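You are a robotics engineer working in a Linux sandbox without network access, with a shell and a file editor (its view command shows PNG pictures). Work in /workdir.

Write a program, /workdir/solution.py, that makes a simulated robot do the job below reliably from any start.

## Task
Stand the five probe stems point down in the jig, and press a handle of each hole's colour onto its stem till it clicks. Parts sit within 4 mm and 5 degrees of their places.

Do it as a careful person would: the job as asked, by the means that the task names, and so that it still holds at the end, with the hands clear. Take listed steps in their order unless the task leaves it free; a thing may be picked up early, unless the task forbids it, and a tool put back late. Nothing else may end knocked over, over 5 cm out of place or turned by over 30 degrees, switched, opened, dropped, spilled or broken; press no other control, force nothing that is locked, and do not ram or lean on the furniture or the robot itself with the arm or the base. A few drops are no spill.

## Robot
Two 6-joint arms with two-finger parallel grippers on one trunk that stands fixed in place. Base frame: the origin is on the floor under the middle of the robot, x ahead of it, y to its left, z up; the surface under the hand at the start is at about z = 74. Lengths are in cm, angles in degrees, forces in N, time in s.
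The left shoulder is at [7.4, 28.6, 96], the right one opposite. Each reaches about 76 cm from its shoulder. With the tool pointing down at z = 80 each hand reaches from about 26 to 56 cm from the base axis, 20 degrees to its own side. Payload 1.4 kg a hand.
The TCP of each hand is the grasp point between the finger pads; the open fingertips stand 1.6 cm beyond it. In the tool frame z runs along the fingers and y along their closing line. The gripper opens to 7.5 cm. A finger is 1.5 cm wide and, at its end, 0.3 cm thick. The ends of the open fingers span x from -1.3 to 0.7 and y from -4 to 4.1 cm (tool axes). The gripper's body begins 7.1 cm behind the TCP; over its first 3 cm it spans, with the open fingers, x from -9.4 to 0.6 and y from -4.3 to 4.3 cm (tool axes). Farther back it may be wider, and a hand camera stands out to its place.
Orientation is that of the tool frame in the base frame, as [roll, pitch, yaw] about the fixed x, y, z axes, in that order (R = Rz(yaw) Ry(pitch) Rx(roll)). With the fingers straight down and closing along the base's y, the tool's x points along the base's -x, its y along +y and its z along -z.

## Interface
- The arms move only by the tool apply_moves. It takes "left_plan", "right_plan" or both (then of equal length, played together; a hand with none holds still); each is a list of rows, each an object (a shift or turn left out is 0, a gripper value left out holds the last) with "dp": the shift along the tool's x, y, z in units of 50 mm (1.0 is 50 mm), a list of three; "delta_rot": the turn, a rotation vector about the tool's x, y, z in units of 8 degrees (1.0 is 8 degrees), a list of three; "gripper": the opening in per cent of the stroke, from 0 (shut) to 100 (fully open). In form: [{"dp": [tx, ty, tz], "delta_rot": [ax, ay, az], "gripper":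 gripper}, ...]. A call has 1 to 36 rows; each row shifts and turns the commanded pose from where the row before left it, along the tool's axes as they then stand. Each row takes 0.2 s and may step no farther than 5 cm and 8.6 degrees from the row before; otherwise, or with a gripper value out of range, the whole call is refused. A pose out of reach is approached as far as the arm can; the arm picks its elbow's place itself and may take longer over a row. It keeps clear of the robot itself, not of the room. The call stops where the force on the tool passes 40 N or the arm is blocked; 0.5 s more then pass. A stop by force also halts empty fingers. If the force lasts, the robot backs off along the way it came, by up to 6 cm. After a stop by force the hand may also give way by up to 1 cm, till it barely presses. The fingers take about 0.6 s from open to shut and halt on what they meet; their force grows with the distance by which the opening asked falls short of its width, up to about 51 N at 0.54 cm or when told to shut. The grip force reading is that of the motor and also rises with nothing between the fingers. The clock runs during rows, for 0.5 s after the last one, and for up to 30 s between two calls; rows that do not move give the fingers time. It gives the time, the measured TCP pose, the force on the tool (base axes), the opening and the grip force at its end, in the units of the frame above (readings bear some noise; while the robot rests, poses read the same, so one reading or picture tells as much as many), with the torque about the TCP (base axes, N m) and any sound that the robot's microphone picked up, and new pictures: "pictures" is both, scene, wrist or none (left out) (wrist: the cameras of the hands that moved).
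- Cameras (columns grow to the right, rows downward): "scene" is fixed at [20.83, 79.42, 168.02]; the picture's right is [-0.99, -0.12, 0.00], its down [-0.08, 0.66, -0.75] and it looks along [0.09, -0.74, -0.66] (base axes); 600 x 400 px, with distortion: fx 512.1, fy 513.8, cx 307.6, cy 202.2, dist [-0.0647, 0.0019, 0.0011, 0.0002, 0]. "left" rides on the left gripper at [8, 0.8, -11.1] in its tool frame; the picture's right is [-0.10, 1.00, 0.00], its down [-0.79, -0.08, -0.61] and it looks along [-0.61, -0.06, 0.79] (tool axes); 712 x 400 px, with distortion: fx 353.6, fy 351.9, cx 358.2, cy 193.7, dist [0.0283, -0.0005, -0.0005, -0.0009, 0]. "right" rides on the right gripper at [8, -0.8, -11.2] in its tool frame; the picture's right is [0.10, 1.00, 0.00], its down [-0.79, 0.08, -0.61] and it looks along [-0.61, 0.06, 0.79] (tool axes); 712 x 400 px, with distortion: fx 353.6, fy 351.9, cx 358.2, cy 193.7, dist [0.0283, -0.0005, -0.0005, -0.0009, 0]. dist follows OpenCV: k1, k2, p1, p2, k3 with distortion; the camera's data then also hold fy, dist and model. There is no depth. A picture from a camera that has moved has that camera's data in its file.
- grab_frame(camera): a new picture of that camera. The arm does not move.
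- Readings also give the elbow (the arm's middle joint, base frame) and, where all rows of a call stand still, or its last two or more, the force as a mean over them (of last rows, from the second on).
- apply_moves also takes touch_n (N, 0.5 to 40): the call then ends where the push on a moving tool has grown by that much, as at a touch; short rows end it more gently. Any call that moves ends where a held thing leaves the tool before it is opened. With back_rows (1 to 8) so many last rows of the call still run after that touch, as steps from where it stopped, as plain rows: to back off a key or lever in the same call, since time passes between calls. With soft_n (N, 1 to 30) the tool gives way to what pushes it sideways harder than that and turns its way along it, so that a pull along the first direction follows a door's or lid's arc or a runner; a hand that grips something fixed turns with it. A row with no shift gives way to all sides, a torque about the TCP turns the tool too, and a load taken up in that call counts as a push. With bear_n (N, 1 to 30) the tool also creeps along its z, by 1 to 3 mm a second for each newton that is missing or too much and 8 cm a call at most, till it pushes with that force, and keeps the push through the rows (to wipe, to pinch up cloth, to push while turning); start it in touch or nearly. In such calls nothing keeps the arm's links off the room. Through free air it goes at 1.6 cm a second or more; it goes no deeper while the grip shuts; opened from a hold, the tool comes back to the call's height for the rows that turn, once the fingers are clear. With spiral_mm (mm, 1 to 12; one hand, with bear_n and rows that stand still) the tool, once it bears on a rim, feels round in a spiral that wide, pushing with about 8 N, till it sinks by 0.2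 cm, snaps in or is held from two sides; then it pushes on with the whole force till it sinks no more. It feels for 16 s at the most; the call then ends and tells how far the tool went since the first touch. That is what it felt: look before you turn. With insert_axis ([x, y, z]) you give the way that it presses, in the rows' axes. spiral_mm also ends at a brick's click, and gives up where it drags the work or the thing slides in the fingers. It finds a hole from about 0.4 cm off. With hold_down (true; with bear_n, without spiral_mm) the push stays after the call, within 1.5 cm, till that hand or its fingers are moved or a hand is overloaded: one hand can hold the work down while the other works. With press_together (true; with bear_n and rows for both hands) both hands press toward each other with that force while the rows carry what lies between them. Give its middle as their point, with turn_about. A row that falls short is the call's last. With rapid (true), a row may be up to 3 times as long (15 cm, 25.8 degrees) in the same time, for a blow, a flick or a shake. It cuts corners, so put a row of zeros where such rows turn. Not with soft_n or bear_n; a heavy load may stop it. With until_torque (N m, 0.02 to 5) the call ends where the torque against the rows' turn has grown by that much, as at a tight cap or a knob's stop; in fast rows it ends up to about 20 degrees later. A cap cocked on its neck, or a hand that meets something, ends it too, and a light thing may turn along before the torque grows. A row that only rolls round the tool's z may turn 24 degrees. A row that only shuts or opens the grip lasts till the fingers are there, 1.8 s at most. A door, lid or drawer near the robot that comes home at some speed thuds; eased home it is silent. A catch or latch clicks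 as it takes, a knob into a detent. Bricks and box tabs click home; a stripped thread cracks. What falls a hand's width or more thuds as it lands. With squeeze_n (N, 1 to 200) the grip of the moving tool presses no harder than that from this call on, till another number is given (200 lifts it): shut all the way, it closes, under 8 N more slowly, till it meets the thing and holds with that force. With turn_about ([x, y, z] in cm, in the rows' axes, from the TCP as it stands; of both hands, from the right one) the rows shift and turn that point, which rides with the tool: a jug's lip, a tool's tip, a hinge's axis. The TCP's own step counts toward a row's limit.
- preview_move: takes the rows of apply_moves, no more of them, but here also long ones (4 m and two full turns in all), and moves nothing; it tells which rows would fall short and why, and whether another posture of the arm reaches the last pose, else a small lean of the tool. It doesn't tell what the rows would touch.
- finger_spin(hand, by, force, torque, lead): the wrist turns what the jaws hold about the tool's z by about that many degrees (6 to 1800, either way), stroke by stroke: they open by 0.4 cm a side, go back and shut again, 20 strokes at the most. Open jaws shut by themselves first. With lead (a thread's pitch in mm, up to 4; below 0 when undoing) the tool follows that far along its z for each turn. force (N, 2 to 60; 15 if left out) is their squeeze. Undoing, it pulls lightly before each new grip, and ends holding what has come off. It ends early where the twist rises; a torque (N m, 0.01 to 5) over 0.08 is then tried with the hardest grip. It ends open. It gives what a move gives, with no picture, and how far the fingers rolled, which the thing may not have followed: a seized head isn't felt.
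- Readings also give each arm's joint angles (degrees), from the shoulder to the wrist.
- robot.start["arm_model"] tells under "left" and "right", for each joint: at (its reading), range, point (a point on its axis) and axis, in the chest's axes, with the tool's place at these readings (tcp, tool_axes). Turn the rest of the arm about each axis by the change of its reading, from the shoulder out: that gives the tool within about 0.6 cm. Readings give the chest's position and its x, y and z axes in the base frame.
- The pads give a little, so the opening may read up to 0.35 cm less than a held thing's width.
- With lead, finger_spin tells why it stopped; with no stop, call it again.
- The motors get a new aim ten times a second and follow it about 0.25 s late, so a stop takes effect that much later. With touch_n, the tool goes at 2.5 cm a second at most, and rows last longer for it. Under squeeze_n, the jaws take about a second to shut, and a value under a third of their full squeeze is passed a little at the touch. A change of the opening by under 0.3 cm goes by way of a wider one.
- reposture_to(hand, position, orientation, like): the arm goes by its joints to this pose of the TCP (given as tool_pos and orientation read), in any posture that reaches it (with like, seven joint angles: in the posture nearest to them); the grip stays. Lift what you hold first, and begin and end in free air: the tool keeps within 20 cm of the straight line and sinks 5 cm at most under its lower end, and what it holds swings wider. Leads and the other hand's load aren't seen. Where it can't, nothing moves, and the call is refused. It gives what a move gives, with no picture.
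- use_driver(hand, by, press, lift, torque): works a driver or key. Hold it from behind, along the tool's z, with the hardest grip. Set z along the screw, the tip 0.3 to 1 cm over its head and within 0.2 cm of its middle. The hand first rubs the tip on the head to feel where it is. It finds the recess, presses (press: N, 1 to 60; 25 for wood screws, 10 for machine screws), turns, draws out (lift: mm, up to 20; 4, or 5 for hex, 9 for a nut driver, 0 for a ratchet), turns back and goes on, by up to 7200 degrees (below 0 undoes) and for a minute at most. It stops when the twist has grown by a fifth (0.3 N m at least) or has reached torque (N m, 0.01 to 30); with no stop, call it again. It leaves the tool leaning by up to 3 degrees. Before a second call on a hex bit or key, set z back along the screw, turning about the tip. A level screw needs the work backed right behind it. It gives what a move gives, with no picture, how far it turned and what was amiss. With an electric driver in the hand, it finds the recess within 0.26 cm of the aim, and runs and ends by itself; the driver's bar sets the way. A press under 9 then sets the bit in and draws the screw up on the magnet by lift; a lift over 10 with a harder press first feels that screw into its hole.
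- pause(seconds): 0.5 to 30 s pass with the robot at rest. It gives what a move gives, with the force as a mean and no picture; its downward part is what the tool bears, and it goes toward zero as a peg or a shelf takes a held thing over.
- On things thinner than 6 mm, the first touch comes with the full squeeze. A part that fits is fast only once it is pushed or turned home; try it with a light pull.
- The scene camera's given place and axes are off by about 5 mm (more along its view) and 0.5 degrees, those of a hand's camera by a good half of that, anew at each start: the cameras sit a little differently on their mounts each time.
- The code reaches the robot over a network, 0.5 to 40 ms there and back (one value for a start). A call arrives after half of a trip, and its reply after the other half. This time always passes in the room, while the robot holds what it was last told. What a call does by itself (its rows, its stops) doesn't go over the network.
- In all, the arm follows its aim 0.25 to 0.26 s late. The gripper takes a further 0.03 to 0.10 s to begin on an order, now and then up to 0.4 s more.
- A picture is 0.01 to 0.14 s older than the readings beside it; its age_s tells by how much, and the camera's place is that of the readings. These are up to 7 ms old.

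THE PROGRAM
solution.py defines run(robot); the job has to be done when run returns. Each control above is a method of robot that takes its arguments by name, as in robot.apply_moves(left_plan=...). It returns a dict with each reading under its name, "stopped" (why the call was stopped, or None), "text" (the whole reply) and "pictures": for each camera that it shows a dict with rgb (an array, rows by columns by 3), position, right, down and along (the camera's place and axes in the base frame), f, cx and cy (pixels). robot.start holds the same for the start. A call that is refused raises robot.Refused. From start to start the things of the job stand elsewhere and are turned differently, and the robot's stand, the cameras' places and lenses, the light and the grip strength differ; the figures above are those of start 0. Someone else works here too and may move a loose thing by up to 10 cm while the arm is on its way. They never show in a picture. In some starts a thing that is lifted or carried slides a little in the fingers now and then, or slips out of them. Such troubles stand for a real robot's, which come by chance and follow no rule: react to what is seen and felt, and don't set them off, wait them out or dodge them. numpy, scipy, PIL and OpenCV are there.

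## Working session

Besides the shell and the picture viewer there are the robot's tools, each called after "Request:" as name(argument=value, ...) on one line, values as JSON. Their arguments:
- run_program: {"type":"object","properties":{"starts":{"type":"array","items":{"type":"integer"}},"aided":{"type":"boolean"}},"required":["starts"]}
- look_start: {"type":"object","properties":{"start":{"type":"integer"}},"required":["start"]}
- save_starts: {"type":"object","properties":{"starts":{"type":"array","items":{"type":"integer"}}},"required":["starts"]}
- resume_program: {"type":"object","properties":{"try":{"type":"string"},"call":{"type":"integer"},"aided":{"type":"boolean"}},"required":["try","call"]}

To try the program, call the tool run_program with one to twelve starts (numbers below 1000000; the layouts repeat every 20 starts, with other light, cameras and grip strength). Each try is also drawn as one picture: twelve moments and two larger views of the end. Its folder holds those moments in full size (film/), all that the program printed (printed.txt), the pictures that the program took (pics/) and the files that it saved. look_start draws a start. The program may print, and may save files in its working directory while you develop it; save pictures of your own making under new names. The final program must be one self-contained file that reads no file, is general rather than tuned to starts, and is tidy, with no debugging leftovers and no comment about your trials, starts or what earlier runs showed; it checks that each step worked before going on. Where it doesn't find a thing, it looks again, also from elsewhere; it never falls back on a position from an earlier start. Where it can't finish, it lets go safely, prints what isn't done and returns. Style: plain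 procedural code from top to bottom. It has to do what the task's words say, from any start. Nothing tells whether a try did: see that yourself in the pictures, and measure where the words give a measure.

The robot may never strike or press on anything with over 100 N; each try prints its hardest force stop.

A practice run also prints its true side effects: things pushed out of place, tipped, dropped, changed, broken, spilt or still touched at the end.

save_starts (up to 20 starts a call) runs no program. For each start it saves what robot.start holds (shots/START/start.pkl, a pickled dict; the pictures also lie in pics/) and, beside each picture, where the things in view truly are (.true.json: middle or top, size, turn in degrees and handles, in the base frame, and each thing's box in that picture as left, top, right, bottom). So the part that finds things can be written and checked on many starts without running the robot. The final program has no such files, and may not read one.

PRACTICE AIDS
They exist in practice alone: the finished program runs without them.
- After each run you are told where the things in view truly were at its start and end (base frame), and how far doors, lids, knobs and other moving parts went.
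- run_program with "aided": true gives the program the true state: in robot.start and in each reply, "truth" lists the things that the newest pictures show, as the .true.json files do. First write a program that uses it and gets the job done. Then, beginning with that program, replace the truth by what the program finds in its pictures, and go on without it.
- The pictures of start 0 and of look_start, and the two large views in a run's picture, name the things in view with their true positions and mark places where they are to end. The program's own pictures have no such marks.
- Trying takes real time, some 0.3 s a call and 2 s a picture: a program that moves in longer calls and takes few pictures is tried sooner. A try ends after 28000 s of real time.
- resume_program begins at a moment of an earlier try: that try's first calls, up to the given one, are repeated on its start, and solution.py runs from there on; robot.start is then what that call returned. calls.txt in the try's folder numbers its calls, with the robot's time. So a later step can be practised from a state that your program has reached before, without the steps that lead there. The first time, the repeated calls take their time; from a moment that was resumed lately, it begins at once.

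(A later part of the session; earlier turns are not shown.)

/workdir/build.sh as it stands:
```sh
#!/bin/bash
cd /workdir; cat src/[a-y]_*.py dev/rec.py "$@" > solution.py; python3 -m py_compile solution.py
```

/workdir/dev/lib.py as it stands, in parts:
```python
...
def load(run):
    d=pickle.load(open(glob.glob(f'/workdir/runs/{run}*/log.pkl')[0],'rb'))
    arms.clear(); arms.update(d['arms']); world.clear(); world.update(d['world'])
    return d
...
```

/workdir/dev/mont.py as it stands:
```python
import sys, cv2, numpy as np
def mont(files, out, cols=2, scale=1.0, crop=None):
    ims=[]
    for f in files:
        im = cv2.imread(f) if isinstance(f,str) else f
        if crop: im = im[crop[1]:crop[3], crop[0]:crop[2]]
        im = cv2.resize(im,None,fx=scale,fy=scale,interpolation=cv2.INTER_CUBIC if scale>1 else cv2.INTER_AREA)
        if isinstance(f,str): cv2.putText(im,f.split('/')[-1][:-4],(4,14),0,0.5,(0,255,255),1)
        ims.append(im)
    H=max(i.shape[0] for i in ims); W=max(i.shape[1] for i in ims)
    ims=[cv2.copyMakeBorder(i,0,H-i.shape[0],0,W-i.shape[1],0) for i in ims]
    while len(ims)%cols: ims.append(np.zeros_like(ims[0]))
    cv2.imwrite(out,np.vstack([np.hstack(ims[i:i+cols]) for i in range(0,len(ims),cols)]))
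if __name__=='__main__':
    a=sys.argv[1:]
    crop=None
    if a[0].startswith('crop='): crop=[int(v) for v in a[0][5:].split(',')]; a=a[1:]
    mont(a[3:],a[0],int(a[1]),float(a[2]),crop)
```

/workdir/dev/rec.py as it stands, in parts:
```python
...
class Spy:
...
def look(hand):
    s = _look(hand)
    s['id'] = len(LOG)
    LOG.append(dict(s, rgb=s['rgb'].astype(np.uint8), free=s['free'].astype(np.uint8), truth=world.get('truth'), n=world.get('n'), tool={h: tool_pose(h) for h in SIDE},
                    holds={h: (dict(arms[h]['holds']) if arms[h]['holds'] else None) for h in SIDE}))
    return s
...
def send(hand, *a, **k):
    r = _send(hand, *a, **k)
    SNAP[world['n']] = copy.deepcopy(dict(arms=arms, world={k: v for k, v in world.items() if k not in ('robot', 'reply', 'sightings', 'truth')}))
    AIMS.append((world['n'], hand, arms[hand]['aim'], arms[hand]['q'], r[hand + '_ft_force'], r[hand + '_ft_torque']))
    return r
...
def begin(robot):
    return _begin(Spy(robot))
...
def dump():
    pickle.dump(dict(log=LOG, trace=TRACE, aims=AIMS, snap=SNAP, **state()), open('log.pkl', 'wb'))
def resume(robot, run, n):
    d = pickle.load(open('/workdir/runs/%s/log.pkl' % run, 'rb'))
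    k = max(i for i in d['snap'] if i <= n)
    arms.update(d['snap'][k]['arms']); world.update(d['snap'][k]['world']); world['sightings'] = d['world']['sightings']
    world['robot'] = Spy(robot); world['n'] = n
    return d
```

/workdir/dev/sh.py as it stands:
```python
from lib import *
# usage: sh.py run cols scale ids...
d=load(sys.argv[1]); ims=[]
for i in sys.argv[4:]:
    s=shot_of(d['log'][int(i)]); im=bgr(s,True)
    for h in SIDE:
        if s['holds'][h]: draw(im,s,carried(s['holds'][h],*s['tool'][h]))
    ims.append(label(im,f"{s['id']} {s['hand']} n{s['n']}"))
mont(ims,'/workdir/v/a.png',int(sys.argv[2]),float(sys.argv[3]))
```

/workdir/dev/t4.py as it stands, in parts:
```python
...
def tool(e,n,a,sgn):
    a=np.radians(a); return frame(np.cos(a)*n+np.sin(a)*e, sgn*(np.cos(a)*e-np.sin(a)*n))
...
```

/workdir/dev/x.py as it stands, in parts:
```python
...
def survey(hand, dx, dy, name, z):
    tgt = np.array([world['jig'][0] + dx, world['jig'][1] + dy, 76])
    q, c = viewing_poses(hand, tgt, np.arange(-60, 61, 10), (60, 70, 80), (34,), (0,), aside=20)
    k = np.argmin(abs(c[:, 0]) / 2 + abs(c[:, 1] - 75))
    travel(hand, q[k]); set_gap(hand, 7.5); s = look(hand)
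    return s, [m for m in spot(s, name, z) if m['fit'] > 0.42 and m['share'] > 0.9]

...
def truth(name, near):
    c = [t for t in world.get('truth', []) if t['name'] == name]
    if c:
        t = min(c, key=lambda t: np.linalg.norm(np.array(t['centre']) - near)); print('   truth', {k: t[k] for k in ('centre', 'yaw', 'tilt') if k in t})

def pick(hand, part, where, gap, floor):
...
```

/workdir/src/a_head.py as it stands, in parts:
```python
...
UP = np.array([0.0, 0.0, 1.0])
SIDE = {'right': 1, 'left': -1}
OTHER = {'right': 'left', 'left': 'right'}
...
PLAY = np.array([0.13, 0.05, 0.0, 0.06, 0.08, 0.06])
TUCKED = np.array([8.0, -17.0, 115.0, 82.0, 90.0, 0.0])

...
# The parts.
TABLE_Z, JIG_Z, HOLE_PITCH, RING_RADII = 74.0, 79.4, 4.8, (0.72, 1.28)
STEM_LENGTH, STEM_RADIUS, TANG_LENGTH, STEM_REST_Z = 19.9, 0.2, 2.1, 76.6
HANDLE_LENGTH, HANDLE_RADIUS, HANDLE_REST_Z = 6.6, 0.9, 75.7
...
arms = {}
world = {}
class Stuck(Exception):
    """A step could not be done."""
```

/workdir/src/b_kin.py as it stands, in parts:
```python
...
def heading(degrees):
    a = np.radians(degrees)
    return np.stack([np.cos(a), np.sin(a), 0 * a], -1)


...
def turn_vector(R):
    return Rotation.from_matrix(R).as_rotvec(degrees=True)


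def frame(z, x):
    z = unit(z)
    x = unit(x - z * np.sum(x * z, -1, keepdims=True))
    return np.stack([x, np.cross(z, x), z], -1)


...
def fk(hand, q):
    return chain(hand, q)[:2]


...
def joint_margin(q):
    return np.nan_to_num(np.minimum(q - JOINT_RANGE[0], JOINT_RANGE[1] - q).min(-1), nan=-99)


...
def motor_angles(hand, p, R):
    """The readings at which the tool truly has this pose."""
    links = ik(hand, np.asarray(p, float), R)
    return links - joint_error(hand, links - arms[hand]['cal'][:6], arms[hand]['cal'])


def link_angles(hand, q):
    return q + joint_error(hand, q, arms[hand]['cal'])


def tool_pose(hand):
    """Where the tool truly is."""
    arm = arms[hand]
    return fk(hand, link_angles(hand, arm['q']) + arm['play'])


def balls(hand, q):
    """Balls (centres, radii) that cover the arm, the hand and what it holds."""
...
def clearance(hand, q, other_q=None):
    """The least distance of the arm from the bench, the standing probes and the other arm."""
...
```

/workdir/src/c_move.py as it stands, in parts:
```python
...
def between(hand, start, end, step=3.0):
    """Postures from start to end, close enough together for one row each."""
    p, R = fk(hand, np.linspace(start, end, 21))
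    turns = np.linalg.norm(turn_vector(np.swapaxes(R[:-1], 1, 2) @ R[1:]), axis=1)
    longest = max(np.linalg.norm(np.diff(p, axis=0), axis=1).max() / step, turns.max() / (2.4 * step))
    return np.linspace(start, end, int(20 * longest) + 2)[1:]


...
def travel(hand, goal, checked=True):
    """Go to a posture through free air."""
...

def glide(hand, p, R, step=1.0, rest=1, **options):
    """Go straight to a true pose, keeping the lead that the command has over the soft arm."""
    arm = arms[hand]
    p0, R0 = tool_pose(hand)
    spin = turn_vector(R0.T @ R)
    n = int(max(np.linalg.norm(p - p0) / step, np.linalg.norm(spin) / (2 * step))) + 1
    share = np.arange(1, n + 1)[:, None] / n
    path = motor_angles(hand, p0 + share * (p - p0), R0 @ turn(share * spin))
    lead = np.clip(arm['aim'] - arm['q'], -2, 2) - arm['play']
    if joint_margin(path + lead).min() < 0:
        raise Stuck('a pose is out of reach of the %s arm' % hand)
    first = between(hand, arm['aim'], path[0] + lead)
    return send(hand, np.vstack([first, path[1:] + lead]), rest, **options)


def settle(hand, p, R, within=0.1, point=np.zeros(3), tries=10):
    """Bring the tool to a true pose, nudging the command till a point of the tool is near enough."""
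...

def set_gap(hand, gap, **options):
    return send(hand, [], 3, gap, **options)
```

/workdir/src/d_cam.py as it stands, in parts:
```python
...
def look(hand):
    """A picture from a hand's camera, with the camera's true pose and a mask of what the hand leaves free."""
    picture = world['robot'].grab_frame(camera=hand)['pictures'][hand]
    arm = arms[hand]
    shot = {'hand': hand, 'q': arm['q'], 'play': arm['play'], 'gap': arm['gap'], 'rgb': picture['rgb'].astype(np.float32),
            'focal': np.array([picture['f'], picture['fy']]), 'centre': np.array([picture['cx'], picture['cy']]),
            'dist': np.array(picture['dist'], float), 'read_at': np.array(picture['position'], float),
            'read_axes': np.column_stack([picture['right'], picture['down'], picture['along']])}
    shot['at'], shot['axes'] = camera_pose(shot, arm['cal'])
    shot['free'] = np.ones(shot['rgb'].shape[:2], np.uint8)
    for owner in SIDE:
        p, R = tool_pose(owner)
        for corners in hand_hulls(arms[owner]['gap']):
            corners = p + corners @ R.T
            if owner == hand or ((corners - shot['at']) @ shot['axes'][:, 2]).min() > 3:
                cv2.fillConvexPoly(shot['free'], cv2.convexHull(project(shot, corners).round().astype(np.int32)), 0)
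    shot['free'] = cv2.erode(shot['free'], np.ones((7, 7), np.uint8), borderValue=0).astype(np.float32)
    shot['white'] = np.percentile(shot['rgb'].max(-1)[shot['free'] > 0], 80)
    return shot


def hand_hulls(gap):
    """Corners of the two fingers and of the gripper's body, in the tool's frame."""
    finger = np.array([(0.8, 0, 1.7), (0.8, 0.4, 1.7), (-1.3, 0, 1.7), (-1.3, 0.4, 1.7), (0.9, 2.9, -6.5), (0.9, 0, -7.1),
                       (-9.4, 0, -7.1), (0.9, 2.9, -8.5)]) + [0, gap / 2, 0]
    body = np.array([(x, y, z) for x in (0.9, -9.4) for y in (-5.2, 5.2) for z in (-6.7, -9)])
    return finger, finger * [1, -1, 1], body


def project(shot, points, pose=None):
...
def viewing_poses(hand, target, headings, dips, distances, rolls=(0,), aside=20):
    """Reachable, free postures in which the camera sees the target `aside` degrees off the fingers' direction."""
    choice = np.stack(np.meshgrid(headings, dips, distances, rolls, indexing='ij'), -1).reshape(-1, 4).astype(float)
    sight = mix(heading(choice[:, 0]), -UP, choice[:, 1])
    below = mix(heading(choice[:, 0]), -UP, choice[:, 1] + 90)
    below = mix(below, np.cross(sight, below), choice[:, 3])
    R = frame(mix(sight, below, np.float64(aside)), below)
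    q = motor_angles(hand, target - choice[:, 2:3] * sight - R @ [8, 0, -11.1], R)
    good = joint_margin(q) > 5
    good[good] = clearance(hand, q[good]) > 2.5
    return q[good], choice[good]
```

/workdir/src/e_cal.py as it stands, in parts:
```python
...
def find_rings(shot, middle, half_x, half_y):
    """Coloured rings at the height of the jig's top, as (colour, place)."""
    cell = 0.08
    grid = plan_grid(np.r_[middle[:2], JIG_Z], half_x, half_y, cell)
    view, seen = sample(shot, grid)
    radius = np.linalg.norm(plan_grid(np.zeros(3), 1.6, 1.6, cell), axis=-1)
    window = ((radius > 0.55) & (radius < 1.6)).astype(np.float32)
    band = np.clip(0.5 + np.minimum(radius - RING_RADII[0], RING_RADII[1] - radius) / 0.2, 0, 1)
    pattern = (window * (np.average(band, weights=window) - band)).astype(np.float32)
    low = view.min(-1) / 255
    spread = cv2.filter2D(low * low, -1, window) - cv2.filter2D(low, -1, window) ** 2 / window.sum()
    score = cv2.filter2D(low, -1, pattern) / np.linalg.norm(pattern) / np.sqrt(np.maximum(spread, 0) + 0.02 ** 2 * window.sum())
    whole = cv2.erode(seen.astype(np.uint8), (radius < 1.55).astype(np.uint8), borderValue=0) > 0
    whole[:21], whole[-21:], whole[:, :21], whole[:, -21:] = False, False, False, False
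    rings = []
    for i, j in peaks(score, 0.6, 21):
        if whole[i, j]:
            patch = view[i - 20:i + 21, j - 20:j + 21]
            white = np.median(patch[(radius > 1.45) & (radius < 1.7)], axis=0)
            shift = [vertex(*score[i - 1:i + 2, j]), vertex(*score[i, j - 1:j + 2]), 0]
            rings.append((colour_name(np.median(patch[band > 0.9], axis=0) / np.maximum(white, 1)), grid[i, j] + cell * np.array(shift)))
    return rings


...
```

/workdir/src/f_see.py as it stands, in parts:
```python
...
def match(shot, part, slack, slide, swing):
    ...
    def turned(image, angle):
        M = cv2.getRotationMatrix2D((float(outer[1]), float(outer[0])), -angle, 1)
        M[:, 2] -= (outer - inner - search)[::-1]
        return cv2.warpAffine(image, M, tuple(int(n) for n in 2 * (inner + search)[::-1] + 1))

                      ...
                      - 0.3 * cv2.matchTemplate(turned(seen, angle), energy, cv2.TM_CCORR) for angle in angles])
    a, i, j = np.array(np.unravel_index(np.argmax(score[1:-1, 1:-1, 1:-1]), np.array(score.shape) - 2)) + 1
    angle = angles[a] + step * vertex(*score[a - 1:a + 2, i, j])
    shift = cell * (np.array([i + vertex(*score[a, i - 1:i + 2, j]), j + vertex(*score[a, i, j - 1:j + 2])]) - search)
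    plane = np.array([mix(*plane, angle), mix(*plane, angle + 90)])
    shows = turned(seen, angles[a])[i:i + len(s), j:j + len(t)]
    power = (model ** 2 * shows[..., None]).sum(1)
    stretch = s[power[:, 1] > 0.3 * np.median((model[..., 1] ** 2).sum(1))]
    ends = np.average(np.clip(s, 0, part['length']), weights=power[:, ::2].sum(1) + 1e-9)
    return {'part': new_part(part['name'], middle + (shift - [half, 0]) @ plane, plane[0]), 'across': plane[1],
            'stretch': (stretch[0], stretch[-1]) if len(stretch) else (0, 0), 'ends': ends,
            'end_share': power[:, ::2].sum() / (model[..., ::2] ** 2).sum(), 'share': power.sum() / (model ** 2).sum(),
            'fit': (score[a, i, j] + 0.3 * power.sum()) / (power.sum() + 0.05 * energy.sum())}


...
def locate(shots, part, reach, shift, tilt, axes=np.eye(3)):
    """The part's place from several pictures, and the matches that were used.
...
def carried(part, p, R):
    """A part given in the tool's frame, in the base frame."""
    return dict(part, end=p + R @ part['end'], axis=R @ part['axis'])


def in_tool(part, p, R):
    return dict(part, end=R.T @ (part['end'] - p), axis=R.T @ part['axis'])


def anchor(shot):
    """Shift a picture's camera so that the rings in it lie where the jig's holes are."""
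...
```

Request:
run_program(starts=[0], aided=true)

```text
start 0: the program crashed; ended at 363 s after 194 calls; force stops 0; side effects: none; picture: runs/012_start0/film.png
truly, at the start (base frame, cm): probe stem middle [23.5, -21.4, 76.6], turned 90.0 degrees; probe stem middle [27.1, -21.6, 76.6], turned 90.0 degrees; probe stem middle [30.7, -21.8, 76.6], turned 90.0 degrees; probe stem middle [34.3, -21.4, 76.6], turned 90.0 degrees; probe stem middle [37.9, -21.6, 76.6], turned 90.0 degrees; red handle middle [36.0, 5.2, 75.7], turned 102.0 degrees; yellow handle middle [29.2, 2.9, 75.7], turned 102.0 degrees; green handle middle [39.4, 6.4, 75.7], turned 102.0 degrees; blue handle middle [25.8, 1.8, 75.7], turned 102.0 degrees; black handle middle [32.6, 4.1, 75.7], turned 102.0 degrees; handle board middle [32.6, 4.1, 74.5], turned -71.0 degrees; red hose plug middle [25.2, 14.9, 74.7], turned 90.0 degrees; blue hose plug middle [33.8, 14.9, 74.7], turned 90.0 degrees; stem rest middle [30.7, -21.6, 75.4], turned -90.0 degrees; yellow hose plug middle [29.5, 18.9, 74.7], turned 90.0 degrees; green hose plug middle [38.1, 18.9, 74.7], turned 90.0 degrees
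truly, at the end (base frame, cm): probe stem middle [23.4, -21.5, 76.6], turned 11.0 degrees; probe stem middle [47.9, -10.1, 84.9], turned -165.0 degrees; probe stem middle [30.6, -21.9, 76.6], turned 3.0 degrees; probe stem middle [34.2, -21.4, 76.6], turned 10.0 degrees; probe stem middle [37.8, -21.6, 76.6], turned 7.0 degrees; red handle middle [36.0, 5.2, 75.7], turned 102.0 degrees; yellow handle middle [29.2, 2.9, 75.7], turned 102.0 degrees; green handle middle [39.4, 6.4, 75.7], turned 102.0 degrees; blue handle middle [25.8, 1.8, 75.7], turned 102.0 degrees; black handle middle [32.6, 4.1, 75.7], turned 102.0 degrees; handle board middle [32.6, 4.1, 74.5], turned -71.0 degrees; red hose plug middle [25.2, 14.9, 74.7], turned 90.0 degrees; blue hose plug middle [33.8, 14.9, 74.7], turned 90.0 degrees; yellow hose plug middle [29.5, 18.9, 74.7], turned 90.0 degrees; green hose plug middle [38.1, 18.9, 74.7], turned 90.0 degrees; stem rest middle [30.6, -21.6, 75.4], turned -90.0 degrees
06 -0.95] F [23.3, 10.6, -26.0] gap 0.3 50.7
(0, -0.25) dt 21.599999999999966 ["right joints allow a turn about the tool's z of: [120.0, -110.0]", 'the right tool went since the first touch: [-0.07, -0.05, 0.0]']
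  spiral n 162 p [ 48.79 -10.18  87.03] pitch 11.8 lead [ -0.67 -16.29  -4.74  25.91   1.89  -0.98] F [-0.2, 2.5, 4.3] gap 0.3 50.8
   point [ 3.02  1.38 -1.62]
   truth {'centre': [49.6, -9.0, 87.9], 'yaw': -157.0, 'tilt': 12}
  out n 164 p [ 47.75 -11.2   88.72] pitch 17.8 lead [ 0.33 -2.77 -1.54 -1.71 -0.95  0.31] F [-0.8, 0.6, -5.9] gap 0.3 51.2
   STOP 175 stopped in row 6 (right hand): it sank and bears again, or is held from two sides; the commanded pose is now the measured one
(0.3, 0.3) dt 5.599999999999966 ["right joints allow a turn about the tool's z of: [120.0, -110.0]", 'the right tool went since the first touch: [0.46, 0.2, -1.46]', 'stopped in row 6 (right hand): it sank and bears again, or is held from two sides; the commanded pose is now the measured one']
  spiral n 175 p [48.52 -9.92 87.14] pitch 18.6 lead [0. 0. 0. 0. 0. 0.] F [-0.6, 0.1, 1.0] gap 0.3 51.2
   point [ 1.8   1.06 -1.66]
   truth {'centre': [49.4, -8.9, 87.9], 'yaw': -151.0, 'tilt': 12}
  out n 177 p [ 48.25 -10.05  91.42] pitch 19.9 lead [-0.01 -1.16 -0.67  0.5  -0.03 -0.  ] F [-0.6, 0.1, -4.1] gap 0.3 51.4
(0, 0) dt 20.19999999999999 ["right joints allow a turn about the tool's z of: [120.0, -120.0]", 'the right tool went since the first touch: [-0.48, -0.32, -0.58]']
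  spiral n 182 p [ 47.68 -10.43  86.32] pitch 11.1 lead [ -0.56 -14.68  -6.    31.27   0.2   -0.26] F [2.4, 1.4, 5.3] gap 0.3 51.1
   point [ 2.01  1.19 -2.31]
   truth {'centre': [48.6, -9.4, 87.3], 'yaw': -153.0, 'tilt': 6}
   truth {'centre': [48.6, -9.4, 87.3], 'yaw': -153.0, 'tilt': 6}
Traceback (most recent call last):
  File "solution.py", line 841, in run
    s, f = survey('right', -20, 12, hole['colour'], HANDLE_REST_Z)
           ~~~~~~^^^^^^^^^^^^^^^^^^^^^^^^^^^^^^^^^^^^^^^^^^^^^^^^^
  File "solution.py", line 749, in survey
    travel(hand, q[k]); set_gap(hand, 7.5); s = look(hand)
    ~~~~~~^^^^^^^^^^^^
  File "solution.py", line 258, in travel
    raise Stuck('the %s arm does not get where it is sent' % hand)
<run_path>.Stuck: the right arm does not get where it is sent
```

```bash
cd /workdir; sed 's/np.float32//g' runs/012_start0/printed.txt | cut -c1-450 | tail -n +8 | head -75
```

```text
lifted n 74 p [ 25.76 -22.55  84.11] pitch 68.9 lead [ 0.24 -0.68 -0.91  0.86  0.24  0.04] F [0.1, -0.8, -3.2] gap 0.3 50.6
observer [-65.  30.  26. -30.] [28.21 38.34 77.37 37.66 57.43 -5.93]
seen [-0.02  0.28  2.12] [-0.03 -0.04  1.  ] held [8.71 0.25 3.64] [-0.92 -0.03 -0.38] [('right', (0.46367836), (0.14477675)), ('left', (0.24751824), (0.24672508))]
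HOVER at call 99
   STOP 110 stopped in row 6 (right hand): it sank and bears again, or is held from two sides; the commanded pose is now the measured one
(0, 0) dt 6.599999999999994 ["right joints allow a turn about the tool's z of: [120.0, -110.0]", 'the right tool went since the first touch: [0.25, 0.19, -1.79]', 'stopped in row 6 (right hand): it sank and bears again, or is held from two sides; the commanded pose is now the measured one']
  spiral n 110 p [ 48.22 -10.14  86.78] pitch 19.3 lead [0. 0. 0. 0. 0. 0.] F [-1.6, -0.9, 1.6] gap 0.3 51.0
   point [ 1.39  0.8  -2.03]
   truth {'centre': [49.0, -9.2, 87.5], 'yaw': -153.0, 'tilt': 9}
  out n 112 p [ 47.78 -10.34  90.95] pitch 20.6 lead [-0.05 -1.07 -1.18  0.91  0.03  0.01] F [0.1, -1.0, -3.0] gap 0.3 51.0
   STOP 123 stopped in row 6 (right hand): it sank and bears again, or is held from two sides; the commanded pose is now the measured one
(0.25, 0) dt 13.600000000000023 ["right joints allow a turn about the tool's z of: [120.0, -110.0]", 'the right tool went since the first touch: [-0.25, -0.16, -0.57]', 'stopped in row 6 (right hand): it sank and bears again, or is held from two sides; the commanded pose is now the measured one']
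  spiral n 123 p [ 47.8  -10.53  86.27] pitch 13.5 lead [0. 0. 0. 0. 0. 0.] F [-1.6, -1.0, 0.4] gap 0.3 50.6
   point [ 1.75  0.98 -2.44]
   truth {'centre': [48.5, -9.6, 87.0], 'yaw': -153.0, 'tilt': 4}
  out n 125 p [ 47.35 -10.7   90.46] pitch 14.9 lead [-0.09 -1.23 -0.97  0.76  0.1  -0.01] F [0.3, -0.7, -4.5] gap 0.3 50.6
(-0.25, 0) dt 23.5 ["right joints allow a turn about the tool's z of: [120.0, -120.0]", 'the right tool went since the first touch: [-0.82, -0.48, -1.35]']
  spiral n 136 p [ 47.13 -10.69  85.3 ] pitch 13.1 lead [  0.43 -16.38  -6.07  31.4    0.54   0.21] F [2.2, 2.6, 4.6] gap 0.3 51.1
   point [ 1.19  0.76 -3.39]
   truth {'centre': [47.9, -9.8, 86.2], 'yaw': -152.0, 'tilt': 2}
  out n 138 p [ 46.41 -11.14  85.67] pitch 21.5 lead [ 0.16 -5.81  1.21 -3.89 -0.22 -0.52] F [16.2, 8.4, -15.9] gap 0.3 51.3
   STOP 149 stopped in row 6 (right hand): it sank and bears again, or is held from two sides; the commanded pose is now the measured one
(0, 0.25) dt 14.100000000000023 ["right joints allow a turn about the tool's z of: [120.0, -110.0]", 'the right tool went since the first touch: [0.35, 0.22, -0.53]', 'stopped in row 6 (right hand): it sank and bears again, or is held from two sides; the commanded pose is now the measured one']
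  spiral n 149 p [ 46.73 -10.72  85.58] pitch 16.2 lead [0. 0. 0. 0. 0. 0.] F [0.2, 0.6, 1.0] gap 0.3 51.0
   point [ 0.38  0.39 -3.18]
   truth {'centre': [47.7, -9.8, 86.3], 'yaw': -153.0, 'tilt': 3}
  out n 151 p [ 46.14 -11.    86.14] pitch 23.8 lead [ 0.35 -6.34  1.16 -2.46  0.06 -0.95] F [23.3, 10.6, -26.0] gap 0.3 50.7
(0, -0.25) dt 21.599999999999966 ["right joints allow a turn about the tool's z of: [120.0, -110.0]", 'the right tool went since the first touch: [-0.07, -0.05, 0.0]']
  spiral n 162 p [ 48.79 -10.18  87.03] pitch 11.8 lead [ -0.67 -16.29  -4.74  25.91   1.89  -0.98] F [-0.2, 2.5, 4.3] gap 0.3 50.8
   point [ 3.02  1.38 -1.62]
   truth {'centre': [49.6, -9.0, 87.9], 'yaw': -157.0, 'tilt': 12}
  out n 164 p [ 47.75 -11.2   88.72] pitch 17.8 lead [ 0.33 -2.77 -1.54 -1.71 -0.95  0.31] F [-0.8, 0.6, -5.9] gap 0.3 51.2
   STOP 175 stopped in row 6 (right hand): it sank and bears again, or is held from two sides; the commanded pose is now the measured one
(0.3, 0.3) dt 5.599999999999966 ["right joints allow a turn about the tool's z of: [120.0, -110.0]", 'the right tool went since the first touch: [0.46, 0.2, -1.46]', 'stopped in row 6 (right hand): it sank and bears again, or is held from two sides; the commanded pose is now the measured one']
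  spiral n 175 p [48.52 -9.92 87.14] pitch 18.6 lead [0. 0. 0. 0. 0. 0.] F [-0.6, 0.1, 1.0] gap 0.3 51.2
   point [ 1.8   1.06 -1.66]
   truth {'centre': [49.4, -8.9, 87.9], 'yaw': -151.0, 'tilt': 12}
  out n 177 p [ 48.25 -10.05  91.42] pitch 19.9 lead [-0.01 -1.16 -0.67  0.5  -0.03 -0.  ] F [-0.6, 0.1, -4.1] gap 0.3 51.4
(0, 0) dt 20.19999999999999 ["right joints allow a turn about the tool's z of: [120.0, -120.0]", 'the right tool went since the first touch: [-0.48, -0.32, -0.58]']
  spiral n 182 p [ 47.68 -10.43  86.32] pitch 11.1 lead [ -0.56 -14.68  -6.    31.27   0.2   -0.26] F [2.4, 1.4, 5.3] gap 0.3 51.1
   point [ 2.01  1.19 -2.31]
   truth {'centre': [48.6, -9.4, 87.3], 'yaw': -153.0, 'tilt': 6}
   truth {'centre': [48.6, -9.4, 87.3], 'yaw': -153.0, 'tilt': 6}
Traceback (most recent call last):
  File "solution.py", line 841, in run
    s, f = survey('right', -20, 12, hole['colour'], HANDLE_REST_Z)
           ~~~~~~^^^^^^^^^^^^^^^^^^^^^^^^^^^^^^^^^^^^^^^^^^^^^^^^^
  File "solution.py", line 749, in survey
    travel(hand, q[k]); set_gap(hand, 7.5); s = look(hand)
    ~~~~~~^^^^^^^^^^^^
  File "solution.py", line 258, in travel
    raise Stuck('the %s arm does not get where it is sent' % hand)
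<run_path>.Stuck: the right arm does not get where it is sent
```

```bash
cd /workdir/dev; python3 - <<'E'
from lib import *
def jac(hand,q):
    p,R=fk(hand,q); P,RR=fk(hand,q+1e-3*np.eye(6))
    return np.vstack([((P-p)/100).T/np.radians(1e-3), turn_vector(RR@R.T).T/1e-3])
X=[];Y=[]
for run in ('010_start0','012_start0'):
    d=load(run)
    for n,h,aim,q,F,T in d['aims']:
        if run=='012_start0' and n>109 and n not in (138,151,139,140,152,153): continue
        X.append(aim-q); Y.append(jac(h,q).T@np.r_[F,T])
X=np.array(X);Y=np.array(Y)
for j in range(6):
    ok=abs(X[:,j])<8 if j<3 else abs(X[:,j])<6
    ok&=abs(X[:,5])<4
    k=np.polyfit(X[ok,j],Y[ok,j],1); print(j+1,'Nm/deg',k,'Nm/rad %.1f'%(k[0]*57.3),'resid %.3f'%np.std(Y[ok,j]-np.polyval(k,X[ok,j])), 'range',X[ok,j].min(),X[ok,j].max())
E
```

```text
1 Nm/deg [-0.37  0.02] Nm/rad -21.1 resid 0.493 range -1.2562537086183472 1.000346037304162
2 Nm/deg [-0.63  0.26] Nm/rad -36.4 resid 1.219 range -6.344682419993282 2.582603170229561
3 Nm/deg [-1.05  0.03] Nm/rad -60.3 resid 0.980 range -4.0661598099015706 1.4132871380123646
4 Nm/deg [0.12 0.29] Nm/rad 6.7 resid 1.056 range -3.8891048562668544 2.8441427313499332
5 Nm/deg [ 0.05 -0.01] Nm/rad 2.9 resid 0.220 range -1.180774391440238 1.1856282576277408
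6 Nm/deg [-0.16 -0.03] Nm/rad -9.1 resid 0.159 range -1.8319949149966583 1.1590746192695838
```

```bash
cd /workdir/dev; cat >> lib.py <<'E'
def jac(hand,q):
    p,R=fk(hand,q); P,RR=fk(hand,q+1e-3*np.eye(6))
    return np.vstack([((P-p)/100).T/np.radians(1e-3), turn_vector(RR@R.T).T/1e-3])
E
python3 - <<'E'
from lib import *
d=load('010_start0')
for n,h,aim,q,F,T in d['aims']:
    if h=='right' and 60<n<94: print(n,aim-q,'tau',-jac(h,q).T@np.r_[F,T],F,T)
E
```

```text
65 [-0.11  0.53 -1.35 -0.18  0.42  0.44] tau [ 0.24 -0.5  -1.83 -1.16 -0.25  0.19] [-4.2, -3.0, -2.3] [0.01, 0.07, 0.06]
66 [-0.13  0.57 -1.35 -0.13  0.39  0.41] tau [ 0.22 -0.53 -1.78 -1.05 -0.22  0.2 ] [-3.9, -2.9, -2.6] [0.05, 0.05, 0.08]
68 [ 0.42  0.45  0.77 -0.42  0.52 -0.51] tau [ 0.41  0.4   0.03 -0.37 -0.32 -0.03] [0.3, -1.5, 2.6] [0.03, 0.04, -0.07]
69 [ 0.41  0.34  0.75 -0.41  0.5  -0.46] tau [ 0.16  0.17 -0.11 -0.3  -0.08 -0.06] [-0.4, -0.6, 1.5] [0.0, 0.05, -0.07]
71 [ 0.57  0.62  0.62 -0.47  0.71 -0.44] tau [ 0.29  0.46  0.08 -0.33 -0.24 -0.07] [0.2, -0.8, 2.9] [0.03, 0.06, -0.11]
73 [ 0.42  0.83  0.28 -0.27  0.69 -0.34] tau [ 0.15  0.64  0.59  0.01 -0.24  0.05] [1.4, 0.1, 2.5] [0.04, 0.09, -0.05]
74 [ 0.41  0.72  0.32 -0.2   0.55 -0.34] tau [ 0.22  0.66 -0.06 -0.4  -0.2  -0.08] [-0.5, -1.0, 3.9] [0.18, 0.0, -0.06]
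76 [ 0.12 -1.38 -0.62  1.08  0.28  0.07] tau [ 0.4  -0.64 -0.23  0.5   0.03  0.04] [1.7, -1.2, -4.1] [0.07, -0.03, -0.02]
78 [-0.55  0.45  0.51 -0.79 -0.62  0.78] tau [-0.65  1.05  1.06  0.49  0.22 -0.02] [-0.4, 1.5, 2.8] [-0.11, 0.1, -0.03]
80 [-0.61  0.5   0.36 -0.98 -0.67  0.66] tau [-0.64  1.42  1.38  0.71  0.21 -0.02] [-0.2, 1.6, 3.6] [-0.1, 0.07, -0.05]
81 [-0.62  0.66  0.22 -0.98 -0.76  0.54] tau [-0.51  1.17  0.64  0.41  0.18  0.  ] [-1.9, 0.6, 3.1] [-0.1, 0.04, -0.03]
84 [-0.54  0.55  0.21 -0.72 -0.71 -0.56] tau [-0.22  1.39  1.28  0.68  0.1  -0.08] [0.1, 0.6, 3.6] [0.0, 0.14, -0.01]
85 [-0.44  0.52  0.12 -0.29 -0.7  -0.73] tau [-0.19  1.32  1.09  0.62  0.06 -0.13] [-0.4, 0.5, 3.4] [0.04, 0.11, -0.08]
86 [-0.37  0.26  0.45 -0.81 -0.52 -0.73] tau [-0.06  1.18  1.19  0.61  0.01 -0.07] [0.6, 0.5, 3.0] [0.0, 0.13, -0.05]
87 [-0.35  0.83  0.51 -0.89 -0.43 -0.73] tau [-0.29  2.25  1.34  0.82  0.13 -0.14] [-2.1, 0.1, 6.6] [-0.09, 0.39, -0.07]
88 [-0.21  1.3   0.58  0.96  0.   -0.7 ] tau [-0.34  2.52  0.96  0.85  0.16 -0.15] [-4.1, -0.5, 7.5] [-0.09, 0.39, -0.08]
90 [-0.17  0.58  0.43  1.83  0.14 -0.66] tau [ 0.17  1.65  1.27  0.73 -0.1  -0.1 ] [-0.2, -0.2, 4.5] [-0.02, 0.24, -0.12]
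91 [-0.24  0.53  0.43  2.08  0.18 -0.71] tau [-0.1   0.42  0.25  0.18  0.05 -0.02] [-0.4, 0.1, 1.1] [0.0, 0.03, 0.0]
92 [-1.02 -1.49  0.59  1.95 -0.95 -0.79] tau [-0.65 -0.93  0.18 -0.11  0.17 -0.12] [3.4, 3.2, -3.1] [0.07, -0.09, -0.09]
```

```bash
cd /workdir/dev; python3 sh.py 012_start0 2 1 32 33
```

```text
(no output)
```

View /workdir/v/a.png

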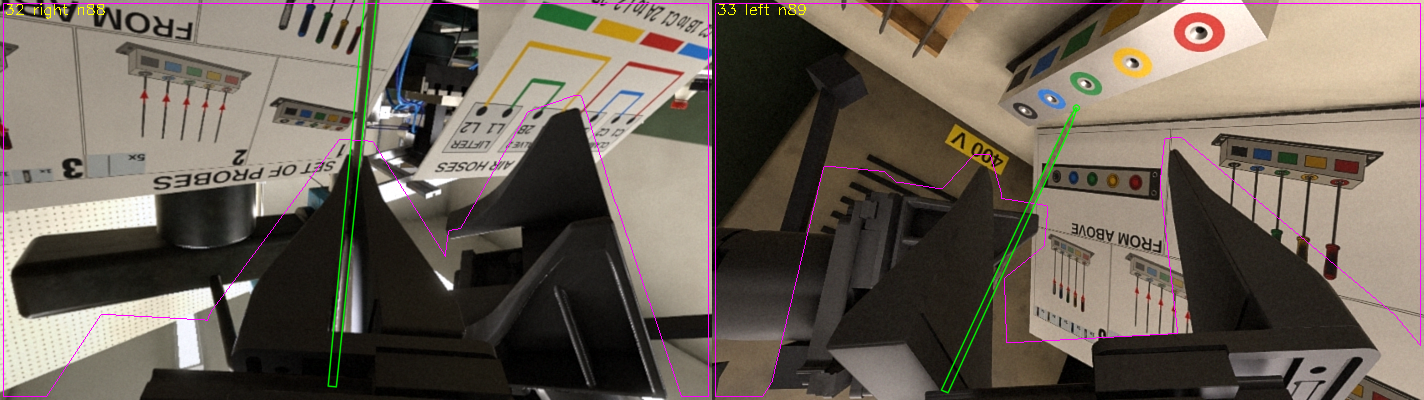

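```bash
cd /workdir && python3 - <<'E'
s=open('src/a_head.py').read()
s=s.replace("TUCKED =","STIFFNESS = np.radians([80, 80, 80, 40, 10, 10])\nTUCKED =")
s=s.replace("TABLE_Z, JIG_Z, HOLE_PITCH, RING_RADII = 74.0, 79.4, 4.8, (0.72, 1.28)","TABLE_Z, JIG_Z, HOLE_PITCH, HOLE_DEPTH, RING_RADII = 74.0, 79.4, 4.8, 4.45, (0.72, 1.28)")
open('src/a_head.py','w').write(s)

s=open('src/c_move.py').read()
s=s.replace("def glide(hand, p, R, step=1.0, rest=1, **options):","def glide(hand, p, R, step=1.0, extra=0.0, most_lead=2.0):")
s=s.replace("lead = np.clip(arm['aim'] - arm['q'], -2, 2) - arm['play']","lead = np.clip(arm['aim'] - arm['q'] + extra, -most_lead, most_lead) - arm['play']")
s=s.replace("return send(hand, np.vstack([first, path[1:] + lead]), rest, **options)","return send(hand, np.vstack([first, path[1:] + lead]))")
s=s.replace("def set_gap(",'''def lead_for(hand, force, point):
    """The lead of the command that makes the soft joints push with this force at a point of the tool."""
    p, R = fk(hand, arms[hand]['q'] + np.vstack([np.zeros(6), 0.01 * np.eye(6)]))
    places = (p + R @ point) / 100
    return (places[1:] - places[0]) @ force / np.radians(0.01) / STIFFNESS


def relax(hand):
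    """Take the command back to where the arm stands, so that it stops pushing."""
    return send(hand, between(hand, arms[hand]['aim'], arms[hand]['q'], 1.0))


def set_gap(''')
open('src/c_move.py','w').write(s)

s=open('src/d_cam.py').read()
old=s[s.index("    shot['free'] = np.ones("):s.index("def hand_hulls")]
new='''    shot['free'] = np.ones(shot['rgb'].shape[:2], np.float32)
    for owner in (hand, OTHER[hand]):
        p, R = tool_pose(owner)
        for corners in hand_hulls(arms[owner]['gap']):
            hide(shot, p + corners @ R.T)
        if owner == hand:
            arm['view'] = dict(shot, free=shot['free'].copy(), mount=(R.T @ (shot['at'] - p), R.T @ shot['axes']))
    shot['white'] = np.percentile(shot['rgb'].max(-1)[arm['view']['free'] > 0], 80)
    return shot


def hide(shot, corners):
    """Mask what a convex body covers in a picture."""
    if ((corners - shot['at']) @ shot['axes'][:, 2]).min() > 1:
        hull = cv2.convexHull(project(shot, corners).round().astype(np.int32))
        cv2.fillConvexPoly(shot['free'], hull, 0)
        cv2.polylines(shot['free'], [hull], True, 0, 6)


'''
s=s.replace(old,new)
s=s.replace("""    finger = np.array([(0.8, 0, 1.7), (0.8, 0.4, 1.7), (-1.3, 0, 1.7), (-1.3, 0.4, 1.7), (0.9, 2.9, -6.5), (0.9, 0, -7.1),
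                       (-9.4, 0, -7.1), (0.9, 2.9, -8.5)]) + [0, gap / 2, 0]
    body = np.array([(x, y, z) for x in (0.9, -9.4) for y in (-5.2, 5.2) for z in (-6.7, -9)])
""","""    finger = np.array([(0.8, 0, 1.7), (0.8, 0.4, 1.7), (-1.3, 0, 1.7), (-1.3, 0.4, 1.7), (0.9, 2.9, -6.5), (0.9, 0, -7.1),
                       (-9.4, 0, -7.1), (0.9, 2.9, -7.5)]) + [0, gap / 2, 0]
    body = np.array([(x, y, z) for x in (0.9, -9.4) for y in (-5.2, 5.2) for z in (-6.7, -7.5)])
""")
s=s.replace("        if owner == hand:\n            arm['view']","        if owner == hand:\n            shot['free'][-30:] = 0\n            arm['view']")
s+='''
def watching_postures(hand, points, sight, partner):
    """Postures from which the camera sees these points past both hands, best first.

    sight is the heading to look along; partner is the posture of the other arm.
    """
    found = [viewing_poses(hand, points.mean(0), sight + np.arange(-40, 41, 10), (22, 30, 38, 46), (20, 24, 28, 33), np.arange(-105, 106, 15), aside)
             for aside in (16, 22, 36)]
    q, choice = (np.vstack(column) for column in zip(*found))
    free = clearance(hand, q, partner) > 2.5
    q, choice = q[free], choice[free]
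    if not len(q):
        raise Stuck('the %s hand cannot watch the work' % hand)
    view = arms[hand]['view']
    p, R = fk(hand, link_angles(hand, q))
    at = (p + R @ view['mount'][0])[:, None]
    uv = project(view, points, (at, R @ view['mount'][1])).astype(np.float32)
    seen = cv2.remap(cv2.erode(view['free'], np.ones((25, 25)), borderValue=0), uv, None, cv2.INTER_NEAREST)
    centres, radii = balls(OTHER[hand], partner)
    rays = (points - at)[:, :, None]
    nearest = np.clip(np.sum((centres - at[:, None]) * rays, -1) / np.sum(rays ** 2, -1), 0, 1)[..., None] * rays + at[:, None]
    seen *= (np.linalg.norm(nearest - centres, axis=-1) > radii - 0.5).all(-1, where=radii > HANDLE_RADIUS + 0.6)
    cost = (40 * (1 - seen.mean(1)) + abs(choice[:, 0] - sight) / 5 + abs(choice[:, 1] - 38) / 3 + choice[:, 2] / 2
            + abs(q - arms[hand]['q']).max(1) / 30 + np.maximum(15 - joint_margin(q), 0) / 2)
    order = np.argsort(cost)
    print('   watch', hand, len(q), choice[order[0]], seen.mean(1)[order[0]], q[order[0]])  #D
    return q[order], choice[order]

'''
s=s.replace("    return q[good], choice[good]\n\n\ndef watching","    return q[good], choice[good]\n\n\ndef watching")
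open('src/d_cam.py','w').write(s)

s=open('src/f_see.py').read()
s=s.replace("""    ends = np.average(""","""    agree = (turned(found, angles[a])[i:i + len(s), j:j + len(t)] * model).sum(1)
    ends = np.average(""")
s=s.replace("""'share': power.sum() / (model ** 2).sum(),""","""'share': power.sum() / energy.sum(),
            'end_fit': agree[:, -2].sum() / (power[:, -2].sum() + 0.1 * (model[..., -2] ** 2).sum()),""")
open('src/f_see.py','w').write(s)
s=open('dev/rec.py').read()
s=s.replace("copy.deepcopy(dict(arms=arms,","copy.deepcopy(dict(arms={h: {k: v for k, v in a.items() if k != 'view'} for h, a in arms.items()},")
s=s.replace("    world['robot'] = Spy(robot); world['n'] = n\n","    world['robot'] = Spy(robot); world['n'] = n\n    for h in SIDE: arms[h]['view'] = d['arms'][h]['view']\n")
open('dev/rec.py','w').write(s)
E
cat > src/g_do.py <<'E'
# ---------------------------------------------------------------- fitting a held part to its seat

def seat_pose(hand, end, axis, psi):
    """The tool's pose that has the held part's end at this place, along axis, with the fingers heading psi."""
    held = arms[hand]['holds']
    R = frame(axis, heading(np.float64(psi))) @ frame(held['axis'], UP).T
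    return end - R @ held['end'], R


def held_part(hand):
    return carried(arms[hand]['holds'], *tool_pose(hand))


def push_in(hand, mouth, axis, psi, depth, most):
    """Lower the held part along axis from the mouth of its seat, pushing with up to most newtons where it sticks.

    Returns how deep it got and whether a click was heard.
    """
    end = arms[hand]['holds']['end']
    force, stuck, deep = 0, False, (mouth - held_part(hand)['end']) @ axis
    for _ in range(40):
        step = 0 if stuck else min(0.3 if deep < 0.4 else 0.6, depth + 0.2 - deep)
        more = min(2.5, most - force) * stuck
        reply = glide(hand, *seat_pose(hand, mouth - (deep + step) * axis, axis, psi), 0.4, lead_for(hand, -more * axis, end), 14)
        gone = (mouth - held_part(hand)['end']) @ axis - deep
        deep, force = deep + gone, force + more
        print('   push', world['n'], 'deep %.2f force %.1f' % (deep, force), 'off', (held_part(hand)['end'] - mouth)[:2], 'tilt', np.degrees(held_part(hand)['axis'] - axis)[:2], 'lead', arms[hand]['aim'] - arms[hand]['q'], 'F', arms[hand]['force'])  #D
        if 'click' in reply['text'] or deep >= depth or reply['stopped'] or (stuck and not more and gone < 0.05):
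            break
        if stuck and gone > 0.25:
            force = max(force - 6 * gone, 0)
        stuck = gone < (0.25 if stuck else 0.3 * step)
    return deep, 'click' in reply['text']

E
cat > dev/e8.py <<'E'

def watch(hand, points, psi, q):
    eye = OTHER[hand]
    travel(eye, watching_postures(eye, points, psi - 90 * SIDE[hand], q)[0][0])

def run(robot):
    try:
        begin(robot)
        s, f = survey('right', -17, -12, 'stem', STEM_REST_Z)
        f = [m for m in f if m['part']['end'][0] < 40]
        hole = world['holes'][2]; hand = 'right'; psi = 25
        pick(hand, f[0]['part'], 9.5, 2.6, 75)
        p, R = seat_pose(hand, hole['at'] + 2 * UP, UP, psi)
        qh = motor_angles(hand, p, R)
        travel(hand, motor_angles(hand, p + 3 * UP, R))
        watch(hand, hole['at'] + np.arange(0, 22.1, 2)[:, None] * UP, psi, qh)
        settle(hand, p, R, 0.1, arms[hand]['holds']['end'])
        shots = [look(hand), anchor(look('left'))]
        pose = tool_pose(hand)
        part, ms = locate(shots, held_part(hand), (0.8, 1.0, 6), (0.3, 0.3, 0.3), (5, 2, 5), pose[1])
        arms[hand]['holds'] = in_tool(part, *pose)
        print('seen', part['end'] - hole['at'], part['axis'], 'held', arms[hand]['holds']['end'], arms[hand]['holds']['axis'], [(m['hand'], m['fit'], m['share'], m['end_fit']) for m in ms])
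        print('HOVER at call', world['n'])
        for off in ((0, 0), (0.2, 0), (-0.2, 0), (0, 0.2), (0, -0.2), (0.35, 0), (-0.35, 0), (0, 0.35), (0, -0.35)):
            print('OFF', off)
            mouth = hole['at'] + np.r_[off, 0]
            settle(hand, *seat_pose(hand, mouth + 0.5 * UP, UP, psi), 0.07, arms[hand]['holds']['end'])
            push_in(hand, mouth, UP, psi, 1.5, 5)
            look('left'); truth('probe stem', hole['at'] + 6 * UP)
            relax(hand)
            glide(hand, *seat_pose(hand, mouth + 1.5 * UP, UP, psi))
        mouth = hole['at']
        settle(hand, *seat_pose(hand, mouth + 0.5 * UP, UP, psi), 0.07, arms[hand]['holds']['end'])
        push_in(hand, mouth, UP, psi, 6, 15)
        look('left'); truth('probe stem', hole['at'] + 6 * UP)
        relax(hand)
        set_gap(hand, 3.0); arms[hand]['holds'] = None
        p, R = tool_pose(hand)
        glide(hand, p - 4 * heading(np.float64(psi)) + 4 * UP, R)
        hole['top'] = 94.9
        travel('left', TUCKED)
        print('STOOD at call', world['n'])
    finally:
        dump()
E
./build.sh dev/x.py dev/e8.py
```

```text
(no output)
```

Request:
run_program(starts=[0], aided=true)

```text
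start 0: the program ran to its end; ended at 346 s after 281 calls; force stops 0; side effects: none; picture: runs/013_start0/film.png
truly, at the start (base frame, cm): probe stem middle [23.5, -21.4, 76.6], turned 90.0 degrees; probe stem middle [27.1, -21.6, 76.6], turned 90.0 degrees; probe stem middle [30.7, -21.8, 76.6], turned 90.0 degrees; probe stem middle [34.3, -21.4, 76.6], turned 90.0 degrees; probe stem middle [37.9, -21.6, 76.6], turned 90.0 degrees; red handle middle [36.0, 5.2, 75.7], turned 102.0 degrees; yellow handle middle [29.2, 2.9, 75.7], turned 102.0 degrees; green handle middle [39.4, 6.4, 75.7], turned 102.0 degrees; blue handle middle [25.8, 1.8, 75.7], turned 102.0 degrees; black handle middle [32.6, 4.1, 75.7], turned 102.0 degrees; handle board middle [32.6, 4.1, 74.5], turned -71.0 degrees; red hose plug middle [25.2, 14.9, 74.7], turned 90.0 degrees; blue hose plug middle [33.8, 14.9, 74.7], turned 90.0 degrees; stem rest middle [30.7, -21.6, 75.4], turned -90.0 degrees; yellow hose plug middle [29.5, 18.9, 74.7], turned 90.0 degrees; green hose plug middle [38.1, 18.9, 74.7], turned 90.0 degrees
truly, at the end (base frame, cm): probe stem middle [47.9, -10.0, 84.9], turned -153.0 degrees; red handle middle [36.0, 5.2, 75.7], turned 102.0 degrees; green handle middle [39.4, 6.4, 75.7], turned 102.0 degrees; black handle middle [32.6, 4.1, 75.7], turned 102.0 degrees; stem rest middle [30.6, -21.6, 75.4], turned -90.0 degrees; handle board middle [32.6, 4.1, 74.5], turned -71.0 degrees; leaflet middle [69.1, -14.6, 87.3], turned -103.0 degrees; yellow hose plug middle [29.5, 18.9, 74.7], turned 90.0 degrees; red hose plug middle [25.2, 14.9, 74.7], turned 90.0 degrees; blue hose plug middle [33.8, 14.9, 74.7], turned 90.0 degrees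; green hose plug middle [38.1, 18.9, 74.7], turned 90.0 degrees
.15 0.18] tilt [-0.28 -0.28] lead [-0.05  1.07  0.78 -0.87  0.17 -0.63] F [0.6 1.7 3.7]
   push 259 deep 1.66 force 0.0 off [0.17 0.18] tilt [-0.84 -0.52] lead [-0.13  1.17  0.4   0.39  0.21 -0.72] F [1.  1.  2.9]
   push 260 deep 1.84 force 0.0 off [0.18 0.16] tilt [-0.78 -0.43] lead [-0.09  1.53  0.16  1.18  0.46 -0.72] F [-0.5  0.5  3. ]
   push 261 deep 2.30 force 0.0 off [0.15 0.13] tilt [-0.61 -0.33] lead [-0.32  1.37 -0.07  2.26  0.4  -0.77] F [ 0.5 -0.5  3.3]
   push 262 deep 2.77 force 0.0 off [0.15 0.13] tilt [-0.43 -0.25] lead [-0.3   1.27 -0.1   2.9   0.55 -0.75] F [-0.6 -1.1  2.5]
   push 263 deep 3.21 force 0.0 off [0.14 0.12] tilt [-0.25 -0.16] lead [-0.3   1.32  0.06  3.    0.66 -0.73] F [-1.1  0.3  4.2]
   push 264 deep 3.74 force 0.0 off [0.11 0.1 ] tilt [-0.19 -0.08] lead [-0.24  1.21  0.21  3.18  0.83 -0.67] F [-0.6 -0.1  4.6]
   push 265 deep 4.14 force 0.0 off [0.14 0.11] tilt [-0.2  -0.08] lead [-0.3   1.4   0.47  2.97  0.79 -0.64] F [0.6 1.2 3.8]
   push 266 deep 4.46 force 0.0 off [0.13 0.08] tilt [-0.3  -0.11] lead [-0.38  1.78  0.57  2.82  0.83 -0.61] F [-0.8 -0.8  5.9]
   push 267 deep 4.96 force 0.0 off [0.16 0.07] tilt [-0.59 -0.22] lead [-0.36  1.51  0.39  3.9   0.81 -0.56] F [-1.  -0.5  7.4]
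   push 268 deep 5.17 force 0.0 off [0.14 0.07] tilt [-0.59 -0.22] lead [-0.35  2.01  0.19  4.24  0.82 -0.53] F [-2.7  0.   7. ]
   push 269 deep 5.23 force 0.0 off [0.21 0.08] tilt [-0.78 -0.29] lead [-0.35  2.71 -0.04  4.61  0.73 -0.52] F [-7.2 -2.1 11.1]
   push 270 deep 5.28 force 2.5 off [0.22 0.1 ] tilt [-0.84 -0.38] lead [-0.31  2.65  0.25  7.51  0.82 -0.53] F [-7.4 -1.8 11.6]
   push 271 deep 5.29 force 5.0 off [0.19 0.13] tilt [-0.8  -0.42] lead [-0.34  2.73  0.53 10.18  0.84 -0.54] F [-5.  -2.   9.8]
   push 272 deep 5.44 force 7.5 off [0.04 0.09] tilt [-0.39 -0.33] lead [-0.44  2.85  0.82 12.48  0.8  -0.65] F [-4.4 -2.5  8.9]
   push 273 deep 5.55 force 10.0 off [-0.06  0.08] tilt [ 0.05 -0.16] lead [-0.38  3.45  1.32 13.66  1.   -0.75] F [-3.7 -1.5  9.7]
   push 274 deep 5.59 force 12.5 off [-0.08  0.08] tilt [ 0.11 -0.17] lead [-0.48  4.1   1.85 14.15  0.97 -0.92] F [-3.1 -0.2 13.4]
   push 275 deep 5.66 force 15.0 off [-0.11  0.07] tilt [-0.01 -0.23] lead [-0.47  4.74  2.15 14.63  1.22 -1.07] F [-2.7 -0.2 15.7]
   push 276 deep 5.63 force 15.0 off [-0.09  0.08] tilt [-0.1  -0.27] lead [-0.49  4.76  1.84 14.51  1.38 -1.23] F [-4.6 -2.  13.6]
   truth {'centre': [48.0, -9.8, 84.9], 'yaw': -153.0, 'tilt': 2}
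STOOD at call 281
```

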